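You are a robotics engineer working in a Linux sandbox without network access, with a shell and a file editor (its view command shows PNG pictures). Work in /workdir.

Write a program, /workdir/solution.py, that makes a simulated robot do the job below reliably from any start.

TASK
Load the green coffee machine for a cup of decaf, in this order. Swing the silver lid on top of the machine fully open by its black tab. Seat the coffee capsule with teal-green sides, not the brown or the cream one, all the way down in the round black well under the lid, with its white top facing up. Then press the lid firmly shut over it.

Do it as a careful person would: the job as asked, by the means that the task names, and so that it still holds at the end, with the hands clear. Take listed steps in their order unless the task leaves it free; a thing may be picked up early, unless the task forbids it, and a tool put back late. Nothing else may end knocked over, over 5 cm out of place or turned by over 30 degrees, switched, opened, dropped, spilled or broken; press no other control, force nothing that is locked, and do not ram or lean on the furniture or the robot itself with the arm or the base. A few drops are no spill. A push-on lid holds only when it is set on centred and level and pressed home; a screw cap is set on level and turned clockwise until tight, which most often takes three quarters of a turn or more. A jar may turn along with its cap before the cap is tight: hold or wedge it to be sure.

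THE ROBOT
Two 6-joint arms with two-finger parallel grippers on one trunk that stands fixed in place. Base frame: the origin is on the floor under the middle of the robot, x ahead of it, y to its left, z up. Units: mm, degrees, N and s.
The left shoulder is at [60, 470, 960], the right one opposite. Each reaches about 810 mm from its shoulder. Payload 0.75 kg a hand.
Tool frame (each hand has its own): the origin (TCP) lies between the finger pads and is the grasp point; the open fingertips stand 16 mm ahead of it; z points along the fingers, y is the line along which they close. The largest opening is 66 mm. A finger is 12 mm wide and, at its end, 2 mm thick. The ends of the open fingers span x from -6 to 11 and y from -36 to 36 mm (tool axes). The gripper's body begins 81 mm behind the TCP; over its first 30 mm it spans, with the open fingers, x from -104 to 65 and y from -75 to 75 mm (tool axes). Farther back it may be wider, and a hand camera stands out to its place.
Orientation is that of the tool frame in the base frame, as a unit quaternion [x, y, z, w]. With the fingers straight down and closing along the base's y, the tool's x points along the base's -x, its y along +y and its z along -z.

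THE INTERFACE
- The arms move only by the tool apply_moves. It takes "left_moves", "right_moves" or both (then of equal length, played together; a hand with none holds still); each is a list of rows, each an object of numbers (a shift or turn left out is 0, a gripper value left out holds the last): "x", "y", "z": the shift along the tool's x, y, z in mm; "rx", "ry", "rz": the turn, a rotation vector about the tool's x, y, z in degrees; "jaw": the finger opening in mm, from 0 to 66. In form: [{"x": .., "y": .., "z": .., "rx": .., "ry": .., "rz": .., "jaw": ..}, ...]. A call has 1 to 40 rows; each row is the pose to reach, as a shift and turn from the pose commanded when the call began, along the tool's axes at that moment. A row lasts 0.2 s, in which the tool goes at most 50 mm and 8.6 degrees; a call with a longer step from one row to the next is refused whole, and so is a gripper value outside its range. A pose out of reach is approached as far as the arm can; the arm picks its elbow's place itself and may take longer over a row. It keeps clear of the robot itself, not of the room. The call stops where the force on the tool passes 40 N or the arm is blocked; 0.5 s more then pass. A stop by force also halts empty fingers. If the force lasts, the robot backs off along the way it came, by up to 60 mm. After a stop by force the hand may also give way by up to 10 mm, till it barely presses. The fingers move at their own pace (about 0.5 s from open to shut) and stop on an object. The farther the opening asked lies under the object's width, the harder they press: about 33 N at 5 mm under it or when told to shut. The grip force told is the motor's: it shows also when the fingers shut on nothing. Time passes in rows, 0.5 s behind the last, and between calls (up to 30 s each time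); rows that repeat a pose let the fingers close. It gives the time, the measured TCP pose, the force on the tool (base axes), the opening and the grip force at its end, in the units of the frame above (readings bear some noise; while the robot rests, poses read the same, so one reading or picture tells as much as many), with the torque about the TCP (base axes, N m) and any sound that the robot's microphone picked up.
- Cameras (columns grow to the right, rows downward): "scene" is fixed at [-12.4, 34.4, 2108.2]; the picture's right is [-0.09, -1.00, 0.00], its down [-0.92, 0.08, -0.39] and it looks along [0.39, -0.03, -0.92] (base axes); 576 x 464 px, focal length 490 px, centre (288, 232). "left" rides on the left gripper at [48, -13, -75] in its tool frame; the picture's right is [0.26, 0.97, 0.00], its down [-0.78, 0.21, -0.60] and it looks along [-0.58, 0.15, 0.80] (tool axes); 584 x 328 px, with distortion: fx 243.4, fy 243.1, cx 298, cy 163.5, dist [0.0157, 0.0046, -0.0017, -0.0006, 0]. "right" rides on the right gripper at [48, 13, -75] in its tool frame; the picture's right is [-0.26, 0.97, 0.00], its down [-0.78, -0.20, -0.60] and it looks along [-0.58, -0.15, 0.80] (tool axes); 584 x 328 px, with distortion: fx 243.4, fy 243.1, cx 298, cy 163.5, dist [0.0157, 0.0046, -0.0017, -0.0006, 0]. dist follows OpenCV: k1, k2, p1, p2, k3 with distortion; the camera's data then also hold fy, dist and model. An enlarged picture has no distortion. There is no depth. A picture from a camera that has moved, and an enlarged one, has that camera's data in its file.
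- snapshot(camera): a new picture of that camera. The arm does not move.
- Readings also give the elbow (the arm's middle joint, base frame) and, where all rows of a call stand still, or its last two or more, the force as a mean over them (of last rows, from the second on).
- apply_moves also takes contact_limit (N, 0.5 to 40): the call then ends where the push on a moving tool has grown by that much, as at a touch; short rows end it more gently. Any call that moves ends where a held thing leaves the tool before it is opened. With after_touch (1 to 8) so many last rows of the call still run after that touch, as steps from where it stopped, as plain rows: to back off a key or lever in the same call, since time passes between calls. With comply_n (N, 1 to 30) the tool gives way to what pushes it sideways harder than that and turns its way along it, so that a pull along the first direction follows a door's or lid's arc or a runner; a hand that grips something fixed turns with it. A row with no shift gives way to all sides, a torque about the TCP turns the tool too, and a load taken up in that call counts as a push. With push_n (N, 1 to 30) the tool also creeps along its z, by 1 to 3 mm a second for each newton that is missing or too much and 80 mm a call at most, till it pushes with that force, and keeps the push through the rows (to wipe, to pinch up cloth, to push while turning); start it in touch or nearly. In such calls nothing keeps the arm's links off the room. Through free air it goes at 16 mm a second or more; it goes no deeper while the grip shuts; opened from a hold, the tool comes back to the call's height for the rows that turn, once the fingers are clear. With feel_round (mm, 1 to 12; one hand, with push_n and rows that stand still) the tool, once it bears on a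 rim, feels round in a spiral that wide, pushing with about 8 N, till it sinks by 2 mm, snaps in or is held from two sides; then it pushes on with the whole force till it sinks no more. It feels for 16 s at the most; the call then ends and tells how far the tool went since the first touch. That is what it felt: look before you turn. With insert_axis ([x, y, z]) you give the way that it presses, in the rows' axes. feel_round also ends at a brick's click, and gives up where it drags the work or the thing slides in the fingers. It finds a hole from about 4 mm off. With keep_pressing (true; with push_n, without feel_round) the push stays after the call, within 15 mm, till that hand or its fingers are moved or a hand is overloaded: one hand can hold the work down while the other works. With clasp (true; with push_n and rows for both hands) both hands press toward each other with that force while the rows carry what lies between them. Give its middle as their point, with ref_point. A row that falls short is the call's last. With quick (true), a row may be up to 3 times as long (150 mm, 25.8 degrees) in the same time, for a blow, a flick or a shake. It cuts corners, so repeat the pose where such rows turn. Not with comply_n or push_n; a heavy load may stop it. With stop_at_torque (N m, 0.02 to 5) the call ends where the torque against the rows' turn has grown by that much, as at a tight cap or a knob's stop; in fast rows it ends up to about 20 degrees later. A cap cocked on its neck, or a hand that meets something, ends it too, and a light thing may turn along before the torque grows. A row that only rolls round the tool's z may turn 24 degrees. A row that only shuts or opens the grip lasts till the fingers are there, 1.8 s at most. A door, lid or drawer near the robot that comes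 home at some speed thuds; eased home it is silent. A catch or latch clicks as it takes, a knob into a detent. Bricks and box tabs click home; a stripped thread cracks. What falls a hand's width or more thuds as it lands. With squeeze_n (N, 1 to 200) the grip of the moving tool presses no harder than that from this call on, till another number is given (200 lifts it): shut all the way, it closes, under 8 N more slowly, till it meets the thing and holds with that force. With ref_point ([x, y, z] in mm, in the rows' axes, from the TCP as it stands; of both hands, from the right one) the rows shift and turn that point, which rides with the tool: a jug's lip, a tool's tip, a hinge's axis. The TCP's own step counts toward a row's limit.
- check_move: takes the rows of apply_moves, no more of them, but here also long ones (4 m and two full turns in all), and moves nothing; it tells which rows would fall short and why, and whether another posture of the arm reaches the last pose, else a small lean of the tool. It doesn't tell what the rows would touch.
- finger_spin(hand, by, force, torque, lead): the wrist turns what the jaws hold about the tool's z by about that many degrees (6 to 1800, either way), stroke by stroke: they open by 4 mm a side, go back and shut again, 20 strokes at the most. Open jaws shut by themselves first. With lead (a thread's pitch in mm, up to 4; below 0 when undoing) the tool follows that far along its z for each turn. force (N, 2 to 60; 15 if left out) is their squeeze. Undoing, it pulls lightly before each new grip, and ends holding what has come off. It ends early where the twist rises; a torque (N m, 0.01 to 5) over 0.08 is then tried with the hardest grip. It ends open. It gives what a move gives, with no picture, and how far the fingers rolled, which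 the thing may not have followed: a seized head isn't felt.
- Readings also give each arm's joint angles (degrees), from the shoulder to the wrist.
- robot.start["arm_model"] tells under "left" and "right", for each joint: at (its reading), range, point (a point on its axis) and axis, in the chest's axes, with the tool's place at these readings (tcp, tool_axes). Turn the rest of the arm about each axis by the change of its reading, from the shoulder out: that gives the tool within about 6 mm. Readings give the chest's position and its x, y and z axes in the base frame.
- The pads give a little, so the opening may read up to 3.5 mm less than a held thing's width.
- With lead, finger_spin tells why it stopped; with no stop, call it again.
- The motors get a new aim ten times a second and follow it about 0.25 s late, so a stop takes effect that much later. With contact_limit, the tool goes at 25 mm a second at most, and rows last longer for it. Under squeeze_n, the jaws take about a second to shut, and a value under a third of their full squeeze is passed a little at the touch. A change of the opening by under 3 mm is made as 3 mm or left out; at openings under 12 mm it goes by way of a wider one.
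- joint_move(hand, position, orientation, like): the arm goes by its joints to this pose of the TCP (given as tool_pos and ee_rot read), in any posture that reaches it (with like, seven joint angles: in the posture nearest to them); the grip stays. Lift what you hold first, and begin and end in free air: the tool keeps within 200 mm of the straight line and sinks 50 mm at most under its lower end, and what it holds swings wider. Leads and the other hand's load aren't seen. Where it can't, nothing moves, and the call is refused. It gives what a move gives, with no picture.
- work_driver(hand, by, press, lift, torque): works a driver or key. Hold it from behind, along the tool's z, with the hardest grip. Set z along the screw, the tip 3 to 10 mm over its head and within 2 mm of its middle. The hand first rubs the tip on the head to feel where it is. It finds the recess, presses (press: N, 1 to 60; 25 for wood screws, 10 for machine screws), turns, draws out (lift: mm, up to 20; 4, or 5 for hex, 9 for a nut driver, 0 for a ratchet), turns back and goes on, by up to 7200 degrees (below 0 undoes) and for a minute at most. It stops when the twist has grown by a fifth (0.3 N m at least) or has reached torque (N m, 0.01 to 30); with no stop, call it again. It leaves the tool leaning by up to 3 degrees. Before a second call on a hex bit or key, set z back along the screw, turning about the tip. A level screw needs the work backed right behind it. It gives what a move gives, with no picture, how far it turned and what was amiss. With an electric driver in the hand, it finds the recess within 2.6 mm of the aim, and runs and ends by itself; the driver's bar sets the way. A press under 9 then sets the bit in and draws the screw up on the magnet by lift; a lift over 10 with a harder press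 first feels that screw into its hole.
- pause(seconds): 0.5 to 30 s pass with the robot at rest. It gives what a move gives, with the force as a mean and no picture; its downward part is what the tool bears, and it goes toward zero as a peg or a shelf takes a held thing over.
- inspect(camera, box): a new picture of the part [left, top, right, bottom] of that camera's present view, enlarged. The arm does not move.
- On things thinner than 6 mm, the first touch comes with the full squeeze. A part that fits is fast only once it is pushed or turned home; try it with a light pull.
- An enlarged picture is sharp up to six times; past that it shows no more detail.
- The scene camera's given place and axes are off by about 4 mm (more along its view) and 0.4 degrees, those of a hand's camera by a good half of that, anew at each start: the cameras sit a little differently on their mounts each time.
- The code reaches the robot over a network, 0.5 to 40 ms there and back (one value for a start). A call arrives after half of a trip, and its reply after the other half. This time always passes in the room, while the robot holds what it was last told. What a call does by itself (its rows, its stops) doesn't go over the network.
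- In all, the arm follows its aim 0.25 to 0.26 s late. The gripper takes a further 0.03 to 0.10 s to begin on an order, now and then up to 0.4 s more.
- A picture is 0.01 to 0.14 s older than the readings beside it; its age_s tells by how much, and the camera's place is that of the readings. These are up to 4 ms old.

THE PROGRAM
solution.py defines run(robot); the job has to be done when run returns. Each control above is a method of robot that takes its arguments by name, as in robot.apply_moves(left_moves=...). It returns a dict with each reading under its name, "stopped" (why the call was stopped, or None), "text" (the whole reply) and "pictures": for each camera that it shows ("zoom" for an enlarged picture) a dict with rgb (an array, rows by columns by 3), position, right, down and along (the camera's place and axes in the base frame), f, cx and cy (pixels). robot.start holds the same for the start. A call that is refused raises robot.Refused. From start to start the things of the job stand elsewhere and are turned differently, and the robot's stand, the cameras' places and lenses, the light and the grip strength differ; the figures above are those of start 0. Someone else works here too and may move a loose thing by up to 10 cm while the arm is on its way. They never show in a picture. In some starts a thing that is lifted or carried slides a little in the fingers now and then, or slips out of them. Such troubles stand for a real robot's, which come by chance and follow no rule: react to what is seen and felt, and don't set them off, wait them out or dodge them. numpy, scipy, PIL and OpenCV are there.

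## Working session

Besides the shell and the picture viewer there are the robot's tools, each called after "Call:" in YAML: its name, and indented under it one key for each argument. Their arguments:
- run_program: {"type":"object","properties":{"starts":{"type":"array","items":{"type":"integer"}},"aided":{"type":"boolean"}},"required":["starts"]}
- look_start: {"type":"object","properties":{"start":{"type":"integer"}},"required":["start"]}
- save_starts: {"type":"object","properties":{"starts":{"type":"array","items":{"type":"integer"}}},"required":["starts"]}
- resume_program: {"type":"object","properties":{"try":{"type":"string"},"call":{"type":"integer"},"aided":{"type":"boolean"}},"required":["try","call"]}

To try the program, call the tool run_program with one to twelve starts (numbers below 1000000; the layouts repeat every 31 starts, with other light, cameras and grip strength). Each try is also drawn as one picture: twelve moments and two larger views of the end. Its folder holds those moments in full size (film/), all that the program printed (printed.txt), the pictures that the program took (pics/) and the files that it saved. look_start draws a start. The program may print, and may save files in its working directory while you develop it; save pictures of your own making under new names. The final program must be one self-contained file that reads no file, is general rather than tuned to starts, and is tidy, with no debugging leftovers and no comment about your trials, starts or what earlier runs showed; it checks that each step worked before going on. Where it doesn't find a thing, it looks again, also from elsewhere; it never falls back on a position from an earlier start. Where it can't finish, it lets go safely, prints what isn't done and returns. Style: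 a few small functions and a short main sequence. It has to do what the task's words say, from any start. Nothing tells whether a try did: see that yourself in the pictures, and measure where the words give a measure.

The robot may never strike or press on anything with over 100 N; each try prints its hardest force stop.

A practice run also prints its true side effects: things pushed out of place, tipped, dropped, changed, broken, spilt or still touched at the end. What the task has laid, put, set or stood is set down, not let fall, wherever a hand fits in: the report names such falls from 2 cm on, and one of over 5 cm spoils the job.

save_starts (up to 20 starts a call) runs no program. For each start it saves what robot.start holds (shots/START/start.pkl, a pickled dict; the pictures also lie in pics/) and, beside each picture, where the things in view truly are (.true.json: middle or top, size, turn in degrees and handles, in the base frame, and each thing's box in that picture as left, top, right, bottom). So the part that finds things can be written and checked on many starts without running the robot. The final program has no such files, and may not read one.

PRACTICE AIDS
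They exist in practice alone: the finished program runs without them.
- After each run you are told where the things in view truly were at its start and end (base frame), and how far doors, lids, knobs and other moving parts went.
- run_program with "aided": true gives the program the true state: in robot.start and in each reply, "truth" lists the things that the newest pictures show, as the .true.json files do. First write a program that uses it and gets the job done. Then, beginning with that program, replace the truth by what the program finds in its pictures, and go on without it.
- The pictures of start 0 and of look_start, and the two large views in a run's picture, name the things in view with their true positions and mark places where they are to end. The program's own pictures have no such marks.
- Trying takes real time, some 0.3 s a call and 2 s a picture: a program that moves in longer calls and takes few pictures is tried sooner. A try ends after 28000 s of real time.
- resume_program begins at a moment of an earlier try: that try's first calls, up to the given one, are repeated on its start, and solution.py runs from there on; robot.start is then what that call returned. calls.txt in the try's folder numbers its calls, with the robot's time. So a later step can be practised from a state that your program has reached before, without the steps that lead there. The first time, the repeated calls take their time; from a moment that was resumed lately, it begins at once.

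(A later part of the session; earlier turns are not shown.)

```bash
cd /workdir && cat src/e_task.py
```

```text
# ---------------------------------------------------------------- handling the capsule

PINCH = np.array([2.0, 0.0, 9.0])
FINGERTIP = np.array([0.0, 0.0, 16.0])
MOST_STRETCH = 0.93
LOADING_TILT = 54
CAPSULE_SPACE = block((-45, 45), (-45, 45), (-30, 50), 1)
HAND_SECTIONS = ((16, (0,), 36), (-40, (-25, 25), 62), (-80, (-110, 70), 35), (-90, (-35, 35), 75),
                 (-200, (-50, 50), 50))
HAND = np.array([(x, y, z) for z, xs, wide in HAND_SECTIONS for x in xs for y in (-wide, wide)])


def holding(point, R, offset=PINCH):
    """The pose that puts a point of the hand at a place."""
    return point - R @ offset, R


def backed(pose, distance):
    return pose[0] - distance * pose[1][:, 2], pose[1]


def raised(pose, distance):
    return pose[0] + distance * Z, pose[1]


def is_upright(pose):
    return pose[1][2, 2] > 0.9


def sight(arm, shape, pose, space, limit, sway=3, is_round=False):
    """Look at a thing with the hand camera, and correct the arm's readings by where it shows.
    A round thing tells nothing of a turn about its axis."""
    view = arm.look(placed(pose, space))
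    if arm.held:
        view.hide(placed(composed(arm.pose, arm.held), drum(CAPSULE_RADIUS + 3, -3, CAPSULE_HEIGHT + 3)))
    starts = [(pose[0] + farther * (pose[0] - view.eye), turn(roll * view.axes[:, 2]) @ pose[1])
              for roll in (0, -6, 6) for farther in (0, 0.12, -0.12)]
    seen, share = best_fit(view, shape, starts if limit > 20 else [pose], int(view.f[0] / 4), (15, 15, 15, *[sway] * 3))
    if is_round:
        seen = seen[0], turn(np.degrees(np.cross(pose[1][:, 2], seen[1][:, 2]))) @ pose[1]
    if share < 0.55 or length(seen[0] - pose[0]) > limit:
        raise Unfinished(f"the {arm.side} hand's camera does not show the thing where it was")
    arm.correct(seen, pose)
    return view, seen


def check_hold(arm):
    """Measure how the capsule sits between the fingers: it may have slid or swivelled."""
    view = arm.look(placed(composed(arm.pose, arm.held), CAPSULE_SPACE))
    swivels = [holding(PINCH, turn(angle * Y)) for angle in (0, -25, 25, -50, 50)]
    starts = [composed(arm.pose, composed(swivel, arm.held)) for swivel in swivels]
    seen, share = best_fit(view, CAPSULE_SIDE, starts, int(view.f[0] / 6), (6, 6, 6, 15, 15, 15))
    if share < 0.6:
        arm.grip(0)
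        raise Unfinished(f"the capsule does not sit well in the {arm.side} hand")
    arm.held = within_frame(arm.pose, seen)


def foot_shows(arm):
    """Whether the hand camera sees the held capsule's side down to its foot."""
    pose = composed(arm.pose, arm.held)
    view, foot = arm.look(placed(pose, CAPSULE_SPACE)), placed(pose, circle(CAPSULE_FOOT, 3))
    return view.sample(GREEN, foot)[length(foot - view.eye).argmin()] > 0.4


def pick(arm, capsule, grasp):
    """Close in on the capsule along the fingers, looking again at each stop; grip and lift it."""
    shape = CAPSULE_SHAPE if is_upright(capsule) else CAPSULE_SHAPE[:1]
    arm.via(*backed(grasp, 110), jaw=OPEN)
    if not is_teal(*sight(arm, shape, capsule, 1.4 * CAPSULE_SPACE, 45, 5, is_round=True)):
        raise Unfinished("this capsule is not the teal one")
    for distance, within, sway in ((60, 5, 2), (25, 3, 0.3), (0, 2, 0.3), (0, 2, 0.3)):
        arm.go(*backed(grasp, distance), within=within, step=10)
        sight(arm, shape, capsule, CAPSULE_SPACE, 15, sway, is_round=True)
        if length(arm.pose[0] - grasp[0]) < 2.5:
            break
    if length(arm.pose[0] - grasp[0]) > 5:
        raise Unfinished(f"the {arm.side} hand does not get to the capsule")
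    arm.grip(0, squeeze_n=12)
    arm.held = within_frame(arm.pose, capsule)
    arm.source = capsule, grasp, list(arm.trail), (arm.shift, arm.twist)
    arm.go(*raised(grasp, 30), step=8)
    arm.trail.pop()


def release(arm):
    arm.held = None
    arm.grip(arm.gap + 10)


def set_down(arm, place, R):
    """Lower the capsule until it bears on the counter where it is to rest, and let it go."""
    def over(height):
        spot = underside(placed(place, CAPSULE_POINTS))
        return spot + height * Z - underside(placed(arm.held, CAPSULE_POINTS) @ R.T), R
    arm.go(*over(30), within=5)
    with contextlib.suppress(Unfinished):
        check_hold(arm)
    if arm.held:
        arm.go(*over(-3), within=4, step=6, tries=2)
        release(arm)
        arm.grip(OPEN)


def put_back(arm):
    """Set the held capsule down where it was taken from."""
    capsule, grasp, trail, correction = arm.source
    arm.back_out()
    arm.shift, arm.twist = correction
    arm.go(*raised(grasp, 45))
    arm.trail = list(trail)
    set_down(arm, capsule, grasp[1])


# ---------------------------------------------------------------- the job

class Job:
    """The two arms, and the machine as it was last seen."""

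    def __init__(self, robot):
        self.robot = robot
        self.left = Arm(robot, "left", (np.array([280.0, 380, 1230]), tool(45, -20)))
        self.right = Arm(robot, "right", (np.array([250.0, -560, 1160]), tool(10, -10)))
        self.machine, self.lid, self.correction = None, 0.0, (np.zeros(3), np.eye(3))

    def at(self, *point):
        return placed(self.machine, point)

    def facing(self, tilt, yaw=0):
        return self.machine[1] @ tool(tilt, yaw)

    def leaning(self, point, tilt, yaw, offset=PINCH):
        """The left hand's pose at a point of the machine, leaning no more than its reach demands."""
        poses = [holding(self.at(*point), self.facing(t, yaw), offset) for t in np.arange(tilt, 80)]
        return next((pose for pose in poses if self.left.stretch(pose) < MOST_STRETCH), poses[-1])

    @property
    def porch(self):
        """A pose before the machine that the left hand passes between the counter and the top."""
        return self.leaning((-125, -45, 25), 54, -15)

    def way_in(self, arm):
        """The poses that an arm passes between its rest and the counter."""
        return [self.porch] if arm is self.left else []

    def is_clear(self, poses):
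        """Whether the hand keeps clear of the machine on its way through these poses."""
        points = (np.vstack([placed(pose, HAND) for pose in route(poses)]) - self.machine[0]) @ self.machine[1]
        return np.maximum(MACHINE_SPACE.min(0) - points, points - MACHINE_SPACE.max(0))[:, :2].max(1).min() > 12

    def rest(self):
        for arm in (self.left, self.right):
            if arm.held:
                put_back(arm)
            arm.retire()

    def search(self, find, name):
        """Look for a thing with the scene camera, then with the hand cameras from place to place.
        find takes a wide picture and the means to enlarge a part of it."""
        found = find(overview(self.robot), functools.partial(enlarged, self.robot))
        for arm, point, yaw in ((self.right, (250, -400, 1200), 20), (self.right, (230, -260, 1200), 50),
                                (self.left, (220, 280, 1210), -50)):
            if not found:
                arm.go(np.array(point, float), tool(5, yaw))
                found = find(arm.look(), arm.look)
                arm.retire()
        if not found:
            raise Unfinished(f"{name} is not to be seen")
        return found

    def survey(self):
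        """Find the machine and the angle of its lid; give the picture of the lid."""
        self.machine = self.search(lambda wide, _: find_machine(self.robot, wide, self.lid, self.machine),
                                   "the coffee machine")
        view = enlarged(self.robot, placed(self.machine, LID_SPACE))
        self.lid = lid_angle(view, self.machine)
        return view

    def sight_machine(self, limit=15):
        return sight(self.left, machine_shape(self.lid), self.machine, LID_SPACE, limit)

    def face_machine(self):
        """Bring the left hand before the machine and measure its place, from another spot if need be."""
        for point in ((-125, 5, 80), (-140, -15, 55), (-115, 15, 55)):
            self.left.via(*self.leaning(point, 58, -10), jaw=OPEN)
            with contextlib.suppress(Unfinished):
                self.sight_machine(50)
                self.correction = self.left.shift, self.left.twist
                return
        raise Unfinished("the left hand's camera does not show the machine")

    def at_tab(self, angle, back=0):
        """The pose with one finger on either face of the tab, the lid being at an angle."""
        R = turn(-angle * X) @ turn(8 * Y) @ turn(90 * X) @ tool(90, 0)
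        return backed((self.at(*swung((-14, -49, 38), angle)), self.machine[1] @ R), back)

    def swing(self, end):
        """Take the tab loosely between the fingers and lead it round the hinge to an angle,
        pulling more briskly while its catch holds."""
        arm, start = self.left, self.lid
        arm.via(*self.at_tab(start, 100), jaw=36)
        self.sight_machine(25)
        arm.go(*self.at_tab(start, 55), within=4)
        self.sight_machine()
        arm.go(*self.at_tab(start, 35), jaw=22, within=2.5)
        if not arm.go(*self.at_tab(start), step=6, within=6, tries=2):
            raise Unfinished("the fingers do not get round the tab")
        beyond, pace = end + 7 * np.sign(end - start), 5
        for angle in np.linspace(start, beyond, int(abs(end - start) / 15) + 2)[1:]:
            pace = 5 if arm.go(*self.at_tab(angle), step=pace, within=7, tries=2) else 2 * pace
            if pace > 20:
                raise Unfinished("the lid does not follow the fingers")
        self.lid = end
        arm.go(*self.at_tab(end), step=5)
        arm.go(*self.at_tab(end, 60), step=12)
        arm.trail.pop()
        arm.go(*self.at_tab(end, 100))


def open_lid(job):
    for _ in range(3):
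        job.survey()
        if job.lid > LID_OPEN - 3:
            return
        job.face_machine()
        job.swing(LID_OPEN)
        job.left.retire()
    raise Unfinished("the lid does not stay open")


def find_capsule(job, wide, enlarge):
    """Look closely at every likely spot on the counter that an arm can reach."""
    counter = job.machine[0][2] - MACHINE_HEIGHT
    for spot in capsule_spots(wide, counter):
        if min(length(spot - arm.pivots[1]) for arm in (job.left, job.right)) < 800:
            capsule = examine(enlarge(placed((spot, np.eye(3)), CAPSULE_SPACE)), spot)
            if capsule:
                return raised(capsule, counter - placed(capsule, CAPSULE_POINTS)[:, 2].min())


def grasps(job, arm, capsule, tilt, height=18):
    """The easiest ways to grip the capsule across its axis with the hand at a tilt, by the
    angle that the fingers then make with that axis."""
    axis = capsule[1][:, 2]
    point = placed(capsule, (height if axis[2] > -0.7 else CAPSULE_HEIGHT - height) * Z)
    radial, options, found = heading(point - arm.pivots[1]), [], {}
    for yaw in radial + np.arange(-170, 180, 10) if abs(axis[2]) > 0.7 else heading(axis) + np.array([0, 180]):
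        grasp = holding(point, tool(tilt, yaw))
        stretch = max(arm.stretch(pose) for pose in (grasp, backed(grasp, 110)))
        angle = (tilt + 90 * round(np.arctan2(axis @ turn(yaw * Z)[:, 0], axis[2]) * 2 / np.pi)) % 360
        if stretch < MOST_STRETCH:
            options.append((abs(yaw - radial) / 200 + max(stretch, 0.8), angle, grasp))
    for _, angle, grasp in sorted(options, key=lambda option: option[0]):
        way = [*job.way_in(arm), backed(grasp, 110), grasp, raised(grasp, 30), *job.way_in(arm)]
        if angle not in found and job.is_clear(way) and arm.can_follow(way):
            found[angle] = grasp
    return found


def loading_grasp(job, capsule):
    """A way for the left hand to take the capsule that also serves at the well, if there is one."""
    return grasps(job, job.left, capsule, LOADING_TILT, 21).get(LOADING_TILT)


def carry_way(arm, take, put):
    """The way from one grasp to another, by a pose in which the wrist is not rolled."""
    middle = (take[0] + put[0]) / 2
    tilt = np.degrees(np.arccos(-(take[1][2, 2] + put[1][2, 2]) / 2))
    return [raised(pose, 45) for pose in (take, (middle, tool(tilt, heading(middle - arm.pivots[1]))), put)]


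def plan_move(job, capsule):
    """The first of the fewest moves that stand the capsule on a bare spot from which it can be
    loaded: the arm, its grasps before and after, and the capsule's new pose. A move that ends
    at another tilt than it began with tips the capsule over."""
    bare = bareness(overview(job.robot), job.machine, capsule)
    spots = [job.at(x, y, -MACHINE_HEIGHT) for y in (-175, -200, -150, -280, -360) for x in (-105, -125, -85)]
    places = [pose for spot in spots if bare(spot + np.vstack([circle(20, 0), circle(45, 0)])) > 0.9
              for pose in resting_poses(spot)] + [capsule]

    @functools.cache
    def holds(k):
        return {(arm, angle): grasp for arm in (job.right, job.left) for tilt in (33, 45, 50, 9, -40)
                for angle, grasp in grasps(job, arm, places[k], tilt).items()}
    others = range(len(places) - 1)
    goals = [k for k in others if is_upright(places[k]) and loading_grasp(job, places[k])]
    for _ in range(3):
        for k, ((arm, angle), take) in itertools.product(goals, holds(-1).items()):
            put = holds(k).get((arm, angle))
            if put:
                way = carry_way(arm, take, put)
                if job.is_clear(way) and arm.can_follow([*job.way_in(arm), *way]):
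                    return arm, take, put, places[k]
        useful = {hold for k in goals for hold in holds(k)}
        strain = {k: min((hold[0].stretch(holds(k)[hold]) for hold in useful & holds(k).keys()), default=1)
                  for k in others}
        goals = sorted((k for k in others if strain[k] < 1), key=strain.get)
    raise Unfinished("the capsule is out of reach")


def fetch(job, arm, capsule, grasp):
    for pose in job.way_in(arm):
        arm.via(*pose)
    pick(arm, capsule, grasp)


def bring_near(job, capsule):
    arm, take, put, place = plan_move(job, capsule)
    fetch(job, arm, capsule, take)
    for pose in carry_way(arm, take, put):
        arm.go(*pose)
    arm.trail.append(raised(backed(put, 60), 40))
    set_down(arm, place, put[1])


def over_well(job, x, height):
    """The pose that holds the capsule's foot over a point, as upright as the arm's reach allows."""
    foot, axes = job.left.held
    R = job.leaning((0, 0, 60), np.clip(np.degrees(np.arctan2(-axes[0, 2], -axes[2, 2])), 50, 70), 2)[1]
    if (R @ axes)[2, 2] < 0.83:
        raise Unfinished("the capsule hangs askew in the hand")
    lowest = (CAPSULE_POINTS @ (R @ axes).T)[:, 2].min()
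    return holding(job.at(x, 0, height - lowest), R, foot)


def insert(job):
    """Carry the held capsule over the well and lower it until the fingers near the rim.
    Let go only if it went down freely and the well's wall hides its foot."""
    arm = job.left
    arm.go(*job.porch)
    arm.shift, arm.twist = job.correction
    check_hold(arm)
    arm.via(*over_well(job, -110, 45))
    for x in (-75, -50):
        arm.go(*over_well(job, x, 40), within=4)
        job.sight_machine(25)
    arm.go(*over_well(job, -5, 44), within=4)
    check_hold(arm)
    above, R = over_well(job, 0, WELL_HEIGHT + 7)
    low = np.array([*above[:2], holding(job.at(0, 0, WELL_HEIGHT + 5), R)[0][2]])
    arm.go(above, R, within=2)
    if arm.go(low, R, within=11, step=4, tries=1) and not foot_shows(arm):
        arm.go(low, R, within=2.5, step=4, tries=1)
        release(arm)
    arm.go(above + 5 * Z, R, step=8)
    if arm.held:
        raise Unfinished("the capsule does not go into the well")


def is_seated(view, machine):
    """Whether a picture from above shows the capsule's white top, level, at its place in the well."""
    seen, _ = slide(view, CAPSULE_SHAPE[1:], machine, int(8 * view.f[0] / view.depth(machine[0])))
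    seen, share = fit(view, CAPSULE_SHAPE[1:], seen, (5, 5, 0.1, 0.1, 0.1, 0.1), (6, 4, 4))
    top = placed(seen, circle(15, CAPSULE_HEIGHT))
    white = np.median(view.sample(WHITE, top)) > 0.9 and np.median(view.sample(GREEN, top)) < 0.1
    return white and share > 0.85 and length(seen[0] - machine[0]) < 10


def load_capsule(job):
    for _ in range(6):
        if is_seated(job.survey(), job.machine):
            return
        if job.lid < LID_OPEN - 10:
            open_lid(job)
        capsule = job.search(functools.partial(find_capsule, job), "the teal capsule")
        grasp = loading_grasp(job, capsule)
        if grasp:
            fetch(job, job.left, capsule, grasp)
            insert(job)
        else:
            bring_near(job, capsule)
        job.rest()
    raise Unfinished("the capsule does not come to sit in the well")


def shut_lid(job):
    """Lead the lid down, press on its tab with the shut fingers, and see that it stays level."""
    arm = job.left
    job.survey()
    job.face_machine()
    if job.lid > 15:
        job.swing(0)
    job.lid = 0
    lookout, press = job.leaning((-100, -20, 50), 60, -5), job.leaning((0, -44, 42), 50, -10, FINGERTIP)
    arm.shift, arm.twist = job.correction
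    arm.go(*lookout, jaw=OPEN)
    job.sight_machine(25)
    arm.go(*raised(press, 35), jaw=0, within=4)
    arm.go(*raised(press, 6), step=6, within=4, tries=2)
    arm.send([raised(arm.aim, -depth) for depth in (*range(6, 48, 6), 48, 48, 48, 48, 32, 16, 0)])
    arm.go(*raised(press, 35))
    arm.go(*lookout, jaw=OPEN)
    if lid_angle(*job.sight_machine(25)) > 2:
        raise Unfinished("the lid does not stay shut")


def attempt(job, step, tries):
    """Do a step, starting afresh from the arms' rests after any trouble; tell whether it got done."""
    for _ in range(tries):
        try:
            job.rest()
            step(job)
            return True
        except (Unfinished, job.robot.Refused) as trouble:
            print(f"{step.__name__}: {trouble}")
    return False


def run(robot):
    job = Job(robot)
    steps = [(open_lid, 3, "open the lid"), (load_capsule, 6, "seat the capsule"), (shut_lid, 3, "shut the lid")]
    while steps and attempt(job, *steps[0][:2]):
        steps.pop(0)
    attempt(job, Job.rest, 2)
    print("Not done: " + ", ".join(step[2] for step in steps) if steps else "The machine is loaded and shut.")
```

```bash
cd /workdir && cat src/d_find.py src/c_arm.py
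```

```text
# ---------------------------------------------------------------- finding things

MACHINE_SPACE = block((-75, 185), (-75, 180), (-150, 45), 1)
LID_SPACE = block((-45, 45), (-85, 65), (-15, 55), 1)


def overview(robot):
    return View(robot.snapshot(camera="scene")["pictures"]["scene"])


def enlarged(robot, points):
    """An enlarged picture of these points from the scene camera."""
    box = View(robot.start["pictures"]["scene"]).box_round(points)
    return View(robot.inspect(camera="scene", box=box)["pictures"]["zoom"])


def patches(view, mask, z):
    """The patches of a mask, taken to lie at a height: the place, area and span of each."""
    for line in cv2.findContours(mask.astype(np.uint8), cv2.RETR_LIST, cv2.CHAIN_APPROX_NONE)[0]:
        if len(line) > 12 and cv2.contourArea(line, True) < 0:
            flat = view.at_height(line[:, 0] + 0.5, z)[:, :2].astype(np.float32)
            middle, radius = cv2.minEnclosingCircle(flat)
            yield np.array([*middle, z]), cv2.contourArea(cv2.convexHull(flat)), 2 * radius


def find_machine(robot, wide, lid, last=None):
    """Try the machine's shape where it last was, and at all headings on every large green patch
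    of a wide picture; give the pose that fits the scene camera's picture, if any does."""
    view, shape, height = overview(robot), machine_shape(lid) + BASE_AND_KEYS, last and last[0][2]
    doubt = (40, 40, 0.1 if last else 50, 0.02, 0.02, 10)
    starts = [(spot - R @ (60 * Y), R)
              for z in ([height] if last else range(1020, 1250, 50))
              for spot, area, _ in patches(wide, wide.cues[GREEN] > 0.12, z) if area > 8000 and view.shows(spot)
              for R in (turn(yaw * Z) for yaw in range(0, 360, 10))]
    for p, R in likeliest(view, shape, starts + ([last] if last else []), 32, 1.5):
        pose, _ = fit(view, shape, (view.at_height(view.pixels(p), height or p[2]), R), doubt, (6, 5, 4, 3, 3))
        near = enlarged(robot, placed(pose, MACHINE_SPACE))
        pose, _ = fit(near, shape, pose, doubt, (8, 6, 4, 4))
        if agreement(near, machine_shape(lid_angle(near, pose)) + BASE_AND_KEYS, pose) > 0.55:
            return pose


def lid_angle(view, machine):
    """The angle at which the outlines of the lid and its tab suit a picture best."""
    def merit(angle):
        points, out, cue, owner = outline(view, machine_shape(angle), machine)
        miss, clear = find_edges(view, view.pixels(points), out, cue, 8)
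        return (clear * np.exp(-(miss / 4) ** 2))[owner < 2].sum()
    return max(np.arange(0, LID_OPEN + 3), key=merit)


def resting_poses(spot):
    """The ways in which the capsule can rest on a spot: upright, on its top, or on its side."""
    side = turn(np.degrees(np.arctan2(CAPSULE_HEIGHT, CAPSULE_RADIUS - CAPSULE_FOOT)) * Y)
    for R in (np.eye(3), turn(180 * X), *(turn(yaw * Z) @ side for yaw in range(0, 360, 30))):
        yield spot - underside(CAPSULE_POINTS @ R.T), R


def underside(points):
    """The point below the middle of these points, level with the lowest of them."""
    return np.array([*points[:, :2].mean(0), points[:, 2].min()])


def is_teal(view, pose):
    """Whether any green shows within the capsule's outline, be it only the rim of its top."""
    inside = np.zeros_like(view.hidden)
    cv2.fillConvexPoly(inside, cv2.convexHull(view.pixels(placed(pose, CAPSULE_POINTS)).astype(np.int32)), 1)
    values = view.cues[GREEN][cv2.dilate(inside, None) > 0]
    return len(values) > 0 and np.percentile(values, 97) > min(0.3, np.median(values) + 0.13)


def examine(view, spot):
    """The pose of the teal capsule, if a picture shows it near a spot."""
    reach = int(20 * view.f[0] / view.depth(spot))
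    poses = likeliest(view, CAPSULE_SHAPE, resting_poses(spot), reach)
    fits = [fit(view, CAPSULE_SHAPE, pose, (10, 10, 10, 1, 1, 15), (8, 6, 4, 4)) for pose in poses]
    return next((pose for pose, share in fits if share > 0.8 and is_teal(view, pose)), None)


def capsule_spots(view, z):
    """Spots on a level where a white disc or a small dark green thing shows, the likeliest first."""
    white = cv2.morphologyEx(view.cues[WHITE], cv2.MORPH_TOPHAT, np.ones((27, 27), np.uint8))
    masks = white > 0.6, white > 0.35, white > 0.2, view.cues[GREEN] > 0.1, view.cues[GREEN] > 0.55
    found = [(spot, area, span) for mask in masks for spot, area, span in patches(view, mask, z + 20)
             if 300 < area < 2200 and span < 70]
    spots = []
    for spot, _, _ in sorted(found, key=lambda patch: abs(np.log(patch[1] / 850)) + abs(np.log(patch[2] / 36))):
        if all(length((spot - other)[:2]) > 15 for other in spots):
            spots.append(spot - 20 * Z)
    return spots


def bareness(view, machine, capsule):
    """A function that tells which share of some points on the counter is bare but for the capsule."""
    lab = cv2.cvtColor(cv2.blur(view.rgb, (2, 2)), cv2.COLOR_RGB2LAB) * np.array([0.3, 1, 1])

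    def colours(points):
        u, v = np.clip(view.pixels(points), 0, view.size - 1).astype(int).T
        return lab[v, u]
    usual = np.median(colours(placed(machine, circle(100, -MACHINE_HEIGHT) - (30, 220, 0))), 0)
    return lambda points: np.mean((length(colours(points) - usual) < 14) | (length(points - capsule[0]) < 55))
# ---------------------------------------------------------------- the arms

OPEN = 66.0
PLAY = np.array([0.17, 1.05, 0.45, 0.17, 0.4, 0.15])


class Arm:
    """One arm. Its poses are true ones, as far as the hand camera has told how the readings
    are off; its commands lead the joints by the dead band of their friction."""

    JOINTS = [0, 1, 3, 4, 5, 6]

    def __init__(self, robot, side, rest):
        self.robot, self.side, self.rest = robot, side, rest
        model, chest = robot.start["arm_model"][side], np.array(robot.start["chest position"])
        self.zero, self.limits, self.axes, self.pivots = (
            np.array(model[k], float)[self.JOINTS] for k in ("at", "range", "axis", "point"))
        self.pivots += chest
        self.tip = np.array(model["tcp"]) + chest, Rotation.from_matrix(np.transpose(model["tool_axes"])).as_matrix()
        self.shift, self.twist = np.zeros(3), np.eye(3)
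        self.play, self.slack = PLAY, np.zeros(6)
        self.trail, self.held, self.source = [], None, None
        self.note(robot.start)
        self.aim, self.aim_q = self.read, self.q
        camera = View(robot.start["pictures"][side])
        self.camera, self.mount = camera, ((camera.eye - self.read[0]) @ self.read[1], self.read[1].T @ camera.axes)

    def forward(self, q):
        R, t, pivots, axes = np.eye(3), np.zeros(3), [], []
        for axis, pivot, angle in zip(self.axes, self.pivots, q - self.zero):
            pivots.append(R @ pivot + t)
            axes.append(R @ axis)
            joint = turn(axis * angle)
            t, R = t + R @ (pivot - joint @ pivot), R @ joint
        return (R @ self.tip[0] + t, R @ self.tip[1]), np.array(pivots), np.array(axes)

    def inverse(self, pose, q):
        """The joint angles near q that give a pose as read, and by how much they miss it."""
        for _ in range(60):
            (p, R), pivots, axes = self.forward(q)
            miss = np.r_[pose[0] - p, 3.5 * rotvec(pose[1] @ R.T)]
            if length(miss) < 0.02:
                break
            J = np.vstack([np.radians(np.cross(axes, p - pivots)).T, 3.5 * axes.T])
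            step = np.linalg.solve(J.T @ J + 0.005 * np.eye(6), J.T @ miss)
            q = np.clip(q + step / max(1, np.abs(step).max() / 15), *self.limits.T)
        return q, length(miss)

    def stretch(self, pose):
        """The wrist's distance from the shoulder, as a share of the most that it can be."""
        shoulder, elbow, wrist = self.pivots[[1, 2, 4]]
        hand = length(self.tip[0] - wrist)
        return length(pose[0] - hand * pose[1][:, 2] - shoulder) / (length(elbow - shoulder) + length(wrist - elbow))

    def can_follow(self, poses):
        """Whether the arm can go from its rest straight through these poses."""
        q = self.inverse(self.rest, self.zero)[0]
        for pose in route([self.rest, *poses]):
            q, miss = self.inverse(pose, q)
            if miss > 1 or np.abs(q[:, None] - self.limits).min() < 6:
                return False
        return True

    def note(self, reply):
        point, quaternion, joints, self.gap = (
            reply[f"{self.side}_{name}"] for name in ("tool_pos", "ee_rot", "joint angles", "finger_gap"))
        self.read = np.array(point), Rotation.from_quat(quaternion).as_matrix()
        self.q = self.inverse(self.read, np.array(joints)[self.JOINTS])[0]

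    @property
    def pose(self):
        return self.read[0] + self.shift, self.twist @ self.read[1]

    def send(self, aims, jaw=None, **options):
        """Command these poses in one call; tell whether it ran to its end."""
        p, R = self.aim
        rows = [dict(zip(("x", "y", "z", "rx", "ry", "rz"), map(float, [*(a - p) @ R, *rotvec(R.T @ b)])),
                     **({} if jaw is None else {"jaw": float(jaw)})) for a, b in aims]
        reply = self.robot.apply_moves(**{self.side + "_moves": rows}, **options)
        self.note(reply)
        if reply["stopped"]:
            self.aim, self.aim_q, self.slack = self.read, self.q, np.zeros(6)
        else:
            self.aim = aims[-1]
            self.aim_q = self.inverse(self.aim, self.q)[0]
        if self.held and self.gap < 20:
            self.held = None
            raise Unfinished(f"the capsule has slipped out of the {self.side} hand")
        return not reply["stopped"]

    def follow(self, path, jaw=None):
        """Go along closely spaced poses in one call; tell whether it ran to its end."""
        q, slack, aims = self.q, self.slack, [self.aim]
        sag, before = self.aim_q - self.q - slack, (self.q, slack)
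        for p, R in path:
            goal, miss = self.inverse((p - self.shift, self.twist.T @ R), q)
            if miss > 2:
                raise Unfinished(f"the {self.side} arm cannot reach {np.round(p)}")
            q, slack = goal, np.clip(slack + 15 * (goal - q), -self.play, self.play)
            aims += between(aims[-1], self.forward(np.clip(q + sag + slack, *self.limits.T))[0], 45, 8)
        self.slack = slack
        if not all(self.send(aims[i:i + 40], jaw) for i in range(1, len(aims), 40)):
            return False
        crossed = (np.abs(q - before[0]) < 3) & (np.abs(slack - before[1]) > 1.9 * self.play)
        lag = crossed * np.clip(0.4 * (q - self.q) * np.sign(slack), -0.2 * self.play, 0.2 * self.play)
        self.play = np.clip(self.play + lag, 0.6 * PLAY, 1.5 * PLAY)
        self.slack = np.where(crossed, np.sign(slack) * self.play, slack)
        return True

    def go(self, p, R=None, within=12.0, jaw=None, step=25.0, tries=6):
        """Go straight to a pose and correct until the readings are there; tell whether they are.
        The corrections are kept small, so that a hand that is held up does not push hard."""
        goal, stops, misses = (p, self.pose[1] if R is None else R), 0, []
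        while len(misses) < tries and sum(misses[1:]) < 20:
            if self.follow(between(self.pose, goal, step, 5), jaw):
                misses.append(length(self.pose[0] - p))
                if misses[-1] < within:
                    return True
            elif (stops := stops + 1) > 2:
                raise Unfinished(f"the {self.side} arm is held up on its way")
        return False

    def via(self, p, R, **options):
        """Go to a pose in free air that is also to be passed on the way back."""
        self.trail.append((p, R))
        self.go(p, R, **options)

    def back_out(self):
        """Go back the way the arm came, first drawing the fingers out."""
        p, R = self.pose
        if self.trail and length(p - self.trail[-1][0]) > 20:
            self.go(p - 45 * R[:, 2] + 10 * Z, step=10)
        while self.trail:
            self.go(*self.trail.pop(), within=30)

    def retire(self):
        self.back_out()
        self.shift, self.twist = np.zeros(3), np.eye(3)
        if length(self.pose[0] - self.rest[0]) > 30:
            self.go(*self.rest, within=30, jaw=OPEN)

    def grip(self, jaw, **options):
        self.send([self.aim] * 3, jaw, **options)

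    def look(self, points=None):
        """A picture from the hand camera, enlarged to these points, with the fingers hidden."""
        p, R = self.pose
        self.camera.eye, self.camera.axes = p + R @ self.mount[0], R @ self.mount[1]
        box = [0, 0, *self.camera.size.tolist()] if points is None else self.camera.box_round(points)
        view = View(self.robot.inspect(camera=self.side, box=box)["pictures"]["zoom"])
        view.eye, view.axes = p + self.twist @ (view.eye - self.read[0]), self.twist @ view.axes
        for side in (-1, 1):
            view.hide(finger_points(self.gap, side) @ R.T + p)
        return view

    def correct(self, seen, true):
        """A thing whose pose is known was seen at another: put that down to the readings."""
        back = true[1] @ seen[1].T
        self.shift = true[0] + back @ (self.pose[0] - seen[0]) - self.read[0]
        self.twist = back @ self.twist
```

```bash
cd /workdir && cat src/a_geom.py src/b_vision.py; cat mk.sh; cat src/x2.py
```

```text
"""Load the coffee machine: swing its lid open, seat the decaf capsule, press the lid shut.

Things are found in the scene picture and measured again with the hand cameras, by fitting
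the outlines of simple solids. The left hand works at the machine; the right hand brings the
capsule within its reach. Lengths are in mm, angles in degrees; a pose is (point, rotation).
"""
import contextlib
import functools
import itertools

import cv2
import numpy as np
from scipy.ndimage import map_coordinates
from scipy.spatial import ConvexHull
from scipy.spatial.transform import Rotation

X, Y, Z = np.eye(3)


class Unfinished(Exception):
    """A step could not be done."""


# ---------------------------------------------------------------- geometry

def turn(vector):
    """The rotation by a rotation vector in degrees."""
    return cv2.Rodrigues(np.radians(np.asarray(vector, float)))[0]


def rotvec(R):
    return Rotation.from_matrix(R).as_rotvec(degrees=True)


def length(v):
    return np.linalg.norm(v, axis=-1)


def heading(v):
    return np.degrees(np.arctan2(v[1], v[0]))


def placed(pose, points):
    """Points given in the frame of a pose."""
    return np.asarray(points, float) @ pose[1].T + pose[0]


def composed(pose, other):
    """Another pose, given in the frame of a pose."""
    return placed(pose, other[0]), pose[1] @ other[1]


def within_frame(pose, other):
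    """Another pose as it lies in the frame of a pose."""
    return (other[0] - pose[0]) @ pose[1], pose[1].T @ other[1]


def tool(tilt, yaw):
    """The hand leaning from straight down toward a heading, its fingers closing level."""
    return turn(yaw * Z) @ turn((180 - tilt) * Y)


def between(a, b, step, angle):
    """Poses on the straight way from a to b, without a itself."""
    w = rotvec(b[1] @ a[1].T)
    n = int(np.ceil(max(length(b[0] - a[0]) / step, length(w) / angle, 1e-6)))
    return [(a[0] + (b[0] - a[0]) * t, turn(w * t) @ a[1]) for t in np.arange(1, n + 1) / n]


def route(poses):
    """Poses along the straight legs from each of these to the next."""
    return [pose for a, b in zip(poses, poses[1:]) for pose in between(a, b, 40, 15)]


# ---------------------------------------------------------------- shapes

CAPSULE_RADIUS, CAPSULE_FOOT, CAPSULE_HEIGHT = 18.0, 15.2, 24.8
WELL_HEIGHT = 30.0
MACHINE_HEIGHT = 200.0
PIVOT = np.array([0.0, 41.0, 37.0])
LID_OPEN = 100.0


def block(x, y, z, radius):
    """Surface points of a box with rounded edges."""
    ways = np.array([w for w in itertools.product((-1, -0.4, 0.4, 1), repeat=3) if 1 in np.abs(w)])
    low, high = np.transpose([x, y, z])
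    return np.where(ways > 0, high - radius, low + radius) + radius * ways / length(ways)[:, None]


def circle(radius, z, n=40):
    angles = np.linspace(0, 2 * np.pi, n, endpoint=False)
    return np.column_stack([radius * np.cos(angles), radius * np.sin(angles), np.full(n, z)])


def drum(radius, bottom, top):
    return np.vstack([circle(radius, bottom), circle(radius, top)])


def solid(colour, points):
    """A convex solid. A shape is a list of them."""
    return colour, points, np.unique(ConvexHull(points).equations.round(6), axis=0)


def swung(points, angle):
    return (np.asarray(points, float) - PIVOT) @ turn(-angle * X).T + PIVOT


def machine_shape(lid):
    """The machine with its lid at an angle. The origin is the well's floor, +y leads to the hinge."""
    return [solid("black", swung(block((-20, 20), (-60, -33), (35, 41), 2), lid)),
            solid("silver", swung(block((-31.7, 31.7), (-33, 40), (33.3, 41.2), 1.5), lid)),
            solid("black", drum(28, 0, WELL_HEIGHT)),
            solid("black", block((-24, 24), (37, 47), (-1, 31.5), 2)),
            solid("green", block((-70, 70), (-60.5, 175), (-42, 0), 11)),
            solid("green", block((-70, 70), (49, 175), (-188, 0), 11))]


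BASE_AND_KEYS = [solid("black", block((-69, 184.5), (-71, 175), (-MACHINE_HEIGHT, -185), 2)),
                 *(solid("white", drum(11, 3, 4) + (x, 115, 0)) for x in (-30, 30))]
CAPSULE_POINTS = np.vstack([circle(CAPSULE_FOOT, 0), circle(CAPSULE_RADIUS, CAPSULE_HEIGHT)])
CAPSULE_TOP = drum(CAPSULE_RADIUS - 0.4, CAPSULE_HEIGHT, CAPSULE_HEIGHT + 0.05)
CAPSULE_SHAPE = [solid("green", CAPSULE_POINTS), solid("white", CAPSULE_TOP)]
CAPSULE_SIDE = [solid("green", CAPSULE_POINTS), solid("any", CAPSULE_TOP)]


def finger_points(gap, side):
    """A finger in the tool frame, with a margin."""
    sections = ((20, (-7, 11), 5), (-33, (-28, 25), 28), (-55, (-34, 32), 31))
    return np.array([(x, side * (gap / 2 + y), z) for z, xs, wide in sections for x in xs for y in (-3, wide)])


# ---------------------------------------------------------------- fitting shapes to pictures

CUES = ("black", "white", "green")
WHITE, GREEN = CUES.index("white"), CUES.index("green")


class View:
    """A picture without distortion, with its camera and an image for each colour cue."""

    def __init__(self, picture):
        self.rgb = picture["rgb"]
        self.eye = np.array(picture["position"], float)
        self.axes = np.column_stack([picture[k] for k in ("right", "down", "along")])
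        self.f = np.array([picture["f"], picture.get("fy", picture["f"])])
        self.centre = np.array([picture["cx"], picture["cy"]])
        self.size = np.array(self.rgb.shape[1::-1])
        self.hidden = np.zeros(self.rgb.shape[:2], np.uint8)
        red, green, blue = cv2.split(cv2.GaussianBlur(self.rgb.astype(np.float32), (0, 0), 1.0))
        self.cues = [-np.sqrt((red + green + blue) / 3 + 2) / 6,
                     np.minimum(red, blue) / 120,
                     4 * (green - red) / (green + red + 40)]
        self.slopes = {}

    def depth(self, points):
        return (points - self.eye) @ self.axes[:, 2]

    def pixels(self, points):
        seen = (points - self.eye) @ self.axes
        return seen[..., :2] / seen[..., 2:] * self.f + self.centre

    def shows(self, point):
        return self.depth(point) > 0 and (np.abs(self.pixels(point) - self.size / 2) < self.size / 2).all()

    def rays(self, pixels):
        flat = (np.asarray(pixels, float) - self.centre) / self.f
        return flat @ self.axes[:, :2].T + self.axes[:, 2]

    def at_height(self, pixels, z):
        ray = self.rays(pixels)
        return self.eye + ray * (z - self.eye[2]) / ray[..., 2:]

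    def sample(self, cue, points):
        return map_coordinates(self.cues[cue], self.pixels(points).T[::-1] - 0.5, order=1, mode="nearest")

    def hide(self, points):
        corners = self.pixels(points[self.depth(points) > 3]).clip(-2e4, 2e4).astype(np.int32)
        cv2.fillConvexPoly(self.hidden, cv2.convexHull(corners), 1)

    def box_round(self, points):
        """The part of the picture, of the picture's proportions, that shows these points."""
        px = self.pixels(points)
        low, high = px.min(0), px.max(0)
        span = self.size * np.clip(((high - low) / self.size).max(), 1 / 6, 1)
        corner = np.clip((low + high - span) / 2, 0, self.size - span)
        return [int(v) for v in (*corner, *(corner + span))]


def first_hit(shape, eye, rays):
    """For each ray, the number of the solid that it meets first, or -1."""
    reach = []
    for _, _, planes in shape:
        slope = rays @ planes[:, :3].T + 1e-12
        t = -(planes[:, :3] @ eye + planes[:, 3]) / slope
        enter, leave = np.where(slope < 0, t, 0).max(1), np.where(slope > 0, t, np.inf).min(1)
        reach.append(np.where(enter < leave, enter, np.inf))
    return np.where(np.isfinite(np.min(reach, 0)), np.argmin(reach, 0), -1)


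def outline(view, shape, pose, spacing=4.0):
    """Points on the visible outlines of a shape: their place, the way in the picture in which
    a cue falls off there, the number of that cue, and that of their solid."""
    p, R = pose
    parts = []
    for k, (_, points, _) in enumerate(shape):
        points = points @ R.T + p
        points = points[view.depth(points) > 10]
        if len(points) < 4:
            continue
        ring = points[ConvexHull(view.pixels(points)).vertices]
        ring = np.vstack([ring, ring[:1]])
        sides = np.diff(view.pixels(ring), axis=0)
        run = np.r_[0, np.cumsum(length(sides))]
        at = np.arange(0, run[-1], spacing)
        out = sides[np.searchsorted(run, at, "right") - 1] @ [[0, -1], [1, 0]]
        parts.append((np.transpose([np.interp(at, run, c) for c in ring.T]),
                      out / length(out)[:, None], np.full(len(at), k)))
    if not parts:
        return np.zeros((0, 3)), np.zeros((0, 2)), np.zeros(0, int), np.zeros(0, int)
    points, out, owner = map(np.concatenate, zip(*parts))
    px = view.pixels(points)
    keep = ((px > 3) & (px < view.size - 4)).all(1)
    keep[keep] = view.hidden[px[keep, 1].astype(int), px[keep, 0].astype(int)] == 0
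    points, out, owner, px = points[keep], out[keep], owner[keep], px[keep]
    inner, outer = (first_hit(shape, (view.eye - p) @ R, view.rays(px + s * out) @ R) for s in (-1.5, 1.5))
    cues = np.array([CUES.index(s[0]) if s[0] in CUES else len(CUES) for s in shape] + [len(CUES)])
    sign = np.sign(cues[outer] - cues[inner])
    keep = (inner == owner) & (sign != 0)
    return points[keep], (out * sign[:, None])[keep], np.minimum(cues[inner], cues[outer])[keep], owner[keep]


def find_edges(view, px, out, cue, reach):
    """How far along its normal the picture's edge lies from each point, and how clear it is."""
    steps = np.arange(-reach - 1.0, reach + 2)
    at = (px[:, None] + steps[:, None] * out[:, None] - 0.5).T[::-1]
    values = np.choose(cue, [map_coordinates(image, at, order=1, mode="nearest") for image in view.cues])
    fall, steps = values[:-2] - values[2:], steps[1:-1]
    merit = (np.minimum(fall, 0.25) + 0.2 * fall) * np.exp(-0.5 * (steps[:, None] / reach) ** 2)
    best, n = merit.argmax(0).clip(1, len(steps) - 2), np.arange(len(px))
    a, b, c = fall[best - 1, n], fall[best, n], fall[best + 1, n]
    finer = np.clip(0.5 * (a - c) / np.minimum(a - 2 * b + c, -1e-6), -1, 1)
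    return steps[best] + finer, np.clip(b / 0.15, 0, 1) * (b > 0.04)


def slide(view, shape, pose, reach, blur=3.0):
    """Slide a shape across the picture, by up to reach pixels, to where its outline suits best."""
    points, out, cue, _ = outline(view, shape, pose)
    if (reach, blur) not in view.slopes:
        slopes = [np.gradient(cv2.GaussianBlur(image, (0, 0), blur)) for image in view.cues]
        view.slopes[reach, blur] = np.pad(np.clip(slopes, -0.2 / blur, 0.2 / blur), [(0, 0)] * 2 + [(reach, reach)] * 2)
    score = np.zeros((2 * reach + 1,) * 2)
    for (u, v), normal, k in zip(view.pixels(points).astype(int), out, cue):
        down, right = view.slopes[reach, blur][k, :, v:v + 2 * reach + 1, u:u + 2 * reach + 1]
        score -= normal[0] * right + normal[1] * down
    shift = np.array(np.unravel_index(score.argmax(), score.shape)[::-1]) - reach
    return (pose[0] + view.axes[:, :2] @ (shift / view.f) * view.depth(pose[0]), pose[1]), score.max()


def likeliest(view, shape, starts, reach, blur=3.0):
    """The three poses that suit best when a shape is slid from each of many."""
    trials = [slide(view, shape, start, reach, blur) for start in starts]
    return [pose for pose, _ in sorted(trials, key=lambda trial: -trial[1])[:3]]


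def agreement(view, shape, pose):
    """The share of a shape's outline that lies on edges of the picture."""
    points, out, cue, _ = outline(view, shape, pose)
    miss, clear = find_edges(view, view.pixels(points), out, cue, 4)
    good = (clear > 0) & (np.abs(miss) < 2.5)
    return good.sum() / max(len(good), 12)


def fit(view, shape, pose, doubt, reaches=(16, 12, 8, 6, 4, 4)):
    """Move a shape so that its outline lies on the picture's edges. doubt tells how far the
    given pose may be off, along and about x, y and z."""
    p, R = pose
    firm = 1 / np.square(doubt)
    for reach in reaches:
        points, out, cue, _ = outline(view, shape, (p, R))
        px = view.pixels(points)
        miss, clear = find_edges(view, px, out, cue, reach)
        motions = [*np.eye(3), *(np.radians(np.cross(axis, points - p)) for axis in np.eye(3))]
        J = np.transpose([((view.pixels(points + 0.01 * m) - px) * out).sum(1) * 100 for m in motions])
        back, step = np.r_[pose[0] - p, rotvec(pose[1] @ R.T)], np.zeros(6)
        for _ in range(5):
            weight = clear / 9 / (1 + (3 * (miss - J @ step) / reach) ** 2)
            step = np.linalg.solve(J.T * weight @ J + np.diag(firm), J.T @ (weight * miss) + firm * back)
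        p, R = p + step[:3], turn(step[3:]) @ R
    return (p, R), agreement(view, shape, (p, R))


def best_fit(view, shape, starts, reach, doubt):
    """Slide and fit a shape from the first of some poses, and from the others while it suits badly."""
    best, most = starts[0], 0
    for start in starts:
        pose, share = fit(view, shape, slide(view, shape, start, reach)[0], doubt)
        if share > most + 0.05:
            best, most = pose, share
        if most > 0.85:
            break
    return best, most


cd /workdir; cat src/a_geom.py src/b_vision.py src/c_arm.py src/d_find.py <(echo; echo) src/e_task.py > final.py
if [ "$1" = final ]; then cp final.py solution.py; else cat final.py src/x2.py $1 > solution.py; fi


# ---- dev logging
np.set_printoptions(precision=1,suppress=True,linewidth=200)
LOG=open('log.txt','w',buffering=1); TRUTH={}; N=[0]
def log(*a): print(f'[{N[0]}]',*a,file=LOG)
def tru():
    c=TRUTH.get('decaf coffee capsule'); l=TRUTH.get('coffee machine lid'); w=TRUTH.get('coffee machine capsule well')
    return (f"cap {[int(v) for v in c['centre']]} t{c['tilt']} " if c else '')+(f"lid {l['now']} " if l else '')+(f"W {[int(v) for v in w['top']]}" if w else '')
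class Proxy:
    def __init__(s,r): s.r=r; s.start=r.start; s.Refused=r.Refused
    def __getattr__(s,name):
        def call(**k):
            rep=getattr(s.r,name)(**k); N[0]+=1
            if 'truth' in rep and name in('inspect','snapshot'): TRUTH.clear(); TRUTH.update({t['name']:t for t in rep['truth']})
            if rep.get('stopped') or rep.get('heard'): log('   !',name,'stopped',rep.get('stopped'),'heard',rep.get('heard'))
            if 'push_n' in k: log('   push',rep['text'].split('time')[0][:300],rep['left_contact_force'])
            return rep
        return call
_f,_g,ERR=Arm.follow,Arm.go,[]
def _follow(s,path,jaw=None):
    ok=_f(s,path,jaw); ERR.append(round(float(length(s.pose[0]-path[-1][0])),1) if ok else 'STOP'); return ok
def _go(s,p,*a,**k):
    ERR.clear(); r=_g(s,p,*a,**k)
    if len(ERR)>2 or not r: log('     go',s.side,np.array(p),ERR,s.play.round(2).tolist()[1:3])
    return r
Arm.follow,Arm.go=_follow,_go
_fit=fit; LAST=[0]
def fit(*a,**k):
    r=_fit(*a,**k); LAST[0]=round(float(r[1]),2); return r
_bf=best_fit
def best_fit(*a):
    r=_bf(*a); LAST[0]=round(float(r[1]),2); return r
def wrap(name,show,owner=None):
    f=getattr(owner,name) if owner else globals()[name]
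    def g(*a,**k):
        try: r=f(*a,**k)
        except Unfinished as e: log(name,'FAILS',e,LAST[0],tru()); raise
        log(name,show(r,*a)); return r
    g.__name__=name
    if owner: setattr(owner,name,g)
    else: globals()[name]=g
def hold(a):
    c=placed(a.held,12.4*Z); return f"gap {a.gap} in hand {c} axis {a.held[1][:,2].round(2).tolist()} est {placed(a.pose,c)}"
wrap('sight',lambda r,a,*_:f"{a.side} {LAST[0]} shift {a.shift} twist {rotvec(a.twist)} | {tru()}")
wrap('check_hold',lambda r,a,*_:f"{LAST[0]} {hold(a)} | {tru()}")
wrap('pick',lambda r,a,c,g:f"{a.side} {hold(a)}")
wrap('survey',lambda r,j:f"{LAST[0]} {j.machine[0]} yaw {rotvec(j.machine[1])[2]:.1f} lid {j.lid} | {tru()}",Job)
wrap('lid_angle',lambda r,*_:f"{r} | {tru()}")
wrap('find_capsule',lambda r,*_:f"{LAST[0]} {r and r[0]} axis {r and r[1][:,2].round(2).tolist()} | {tru()}")
wrap('plan_move',lambda r,*_:f"{r[0].side} take z {r[1][1][:,2].round(2).tolist()} x {r[1][1][:,0].round(2).tolist()} put z {r[2][1][:,2].round(2).tolist()} x {r[2][1][:,0].round(2).tolist()} at {r[3][0]} axis {r[3][1][:,2].round(2).tolist()}")
wrap('foot_shows',lambda r,a:f'{r} | {tru()}'); wrap('insert',lambda r,*_:'ok'); wrap('put_back',lambda r,*_:tru())
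wrap('is_seated',lambda r,*_:f"{r} {LAST[0]} | {tru()}")
_rel=release
def release(a):
    if 'truth' in a.robot.start: a.robot.snapshot(camera='scene')
    log('release',a.side,hold(a),'|',tru()); _rel(a)
_run=run
def run(robot): _run(Proxy(robot))
```

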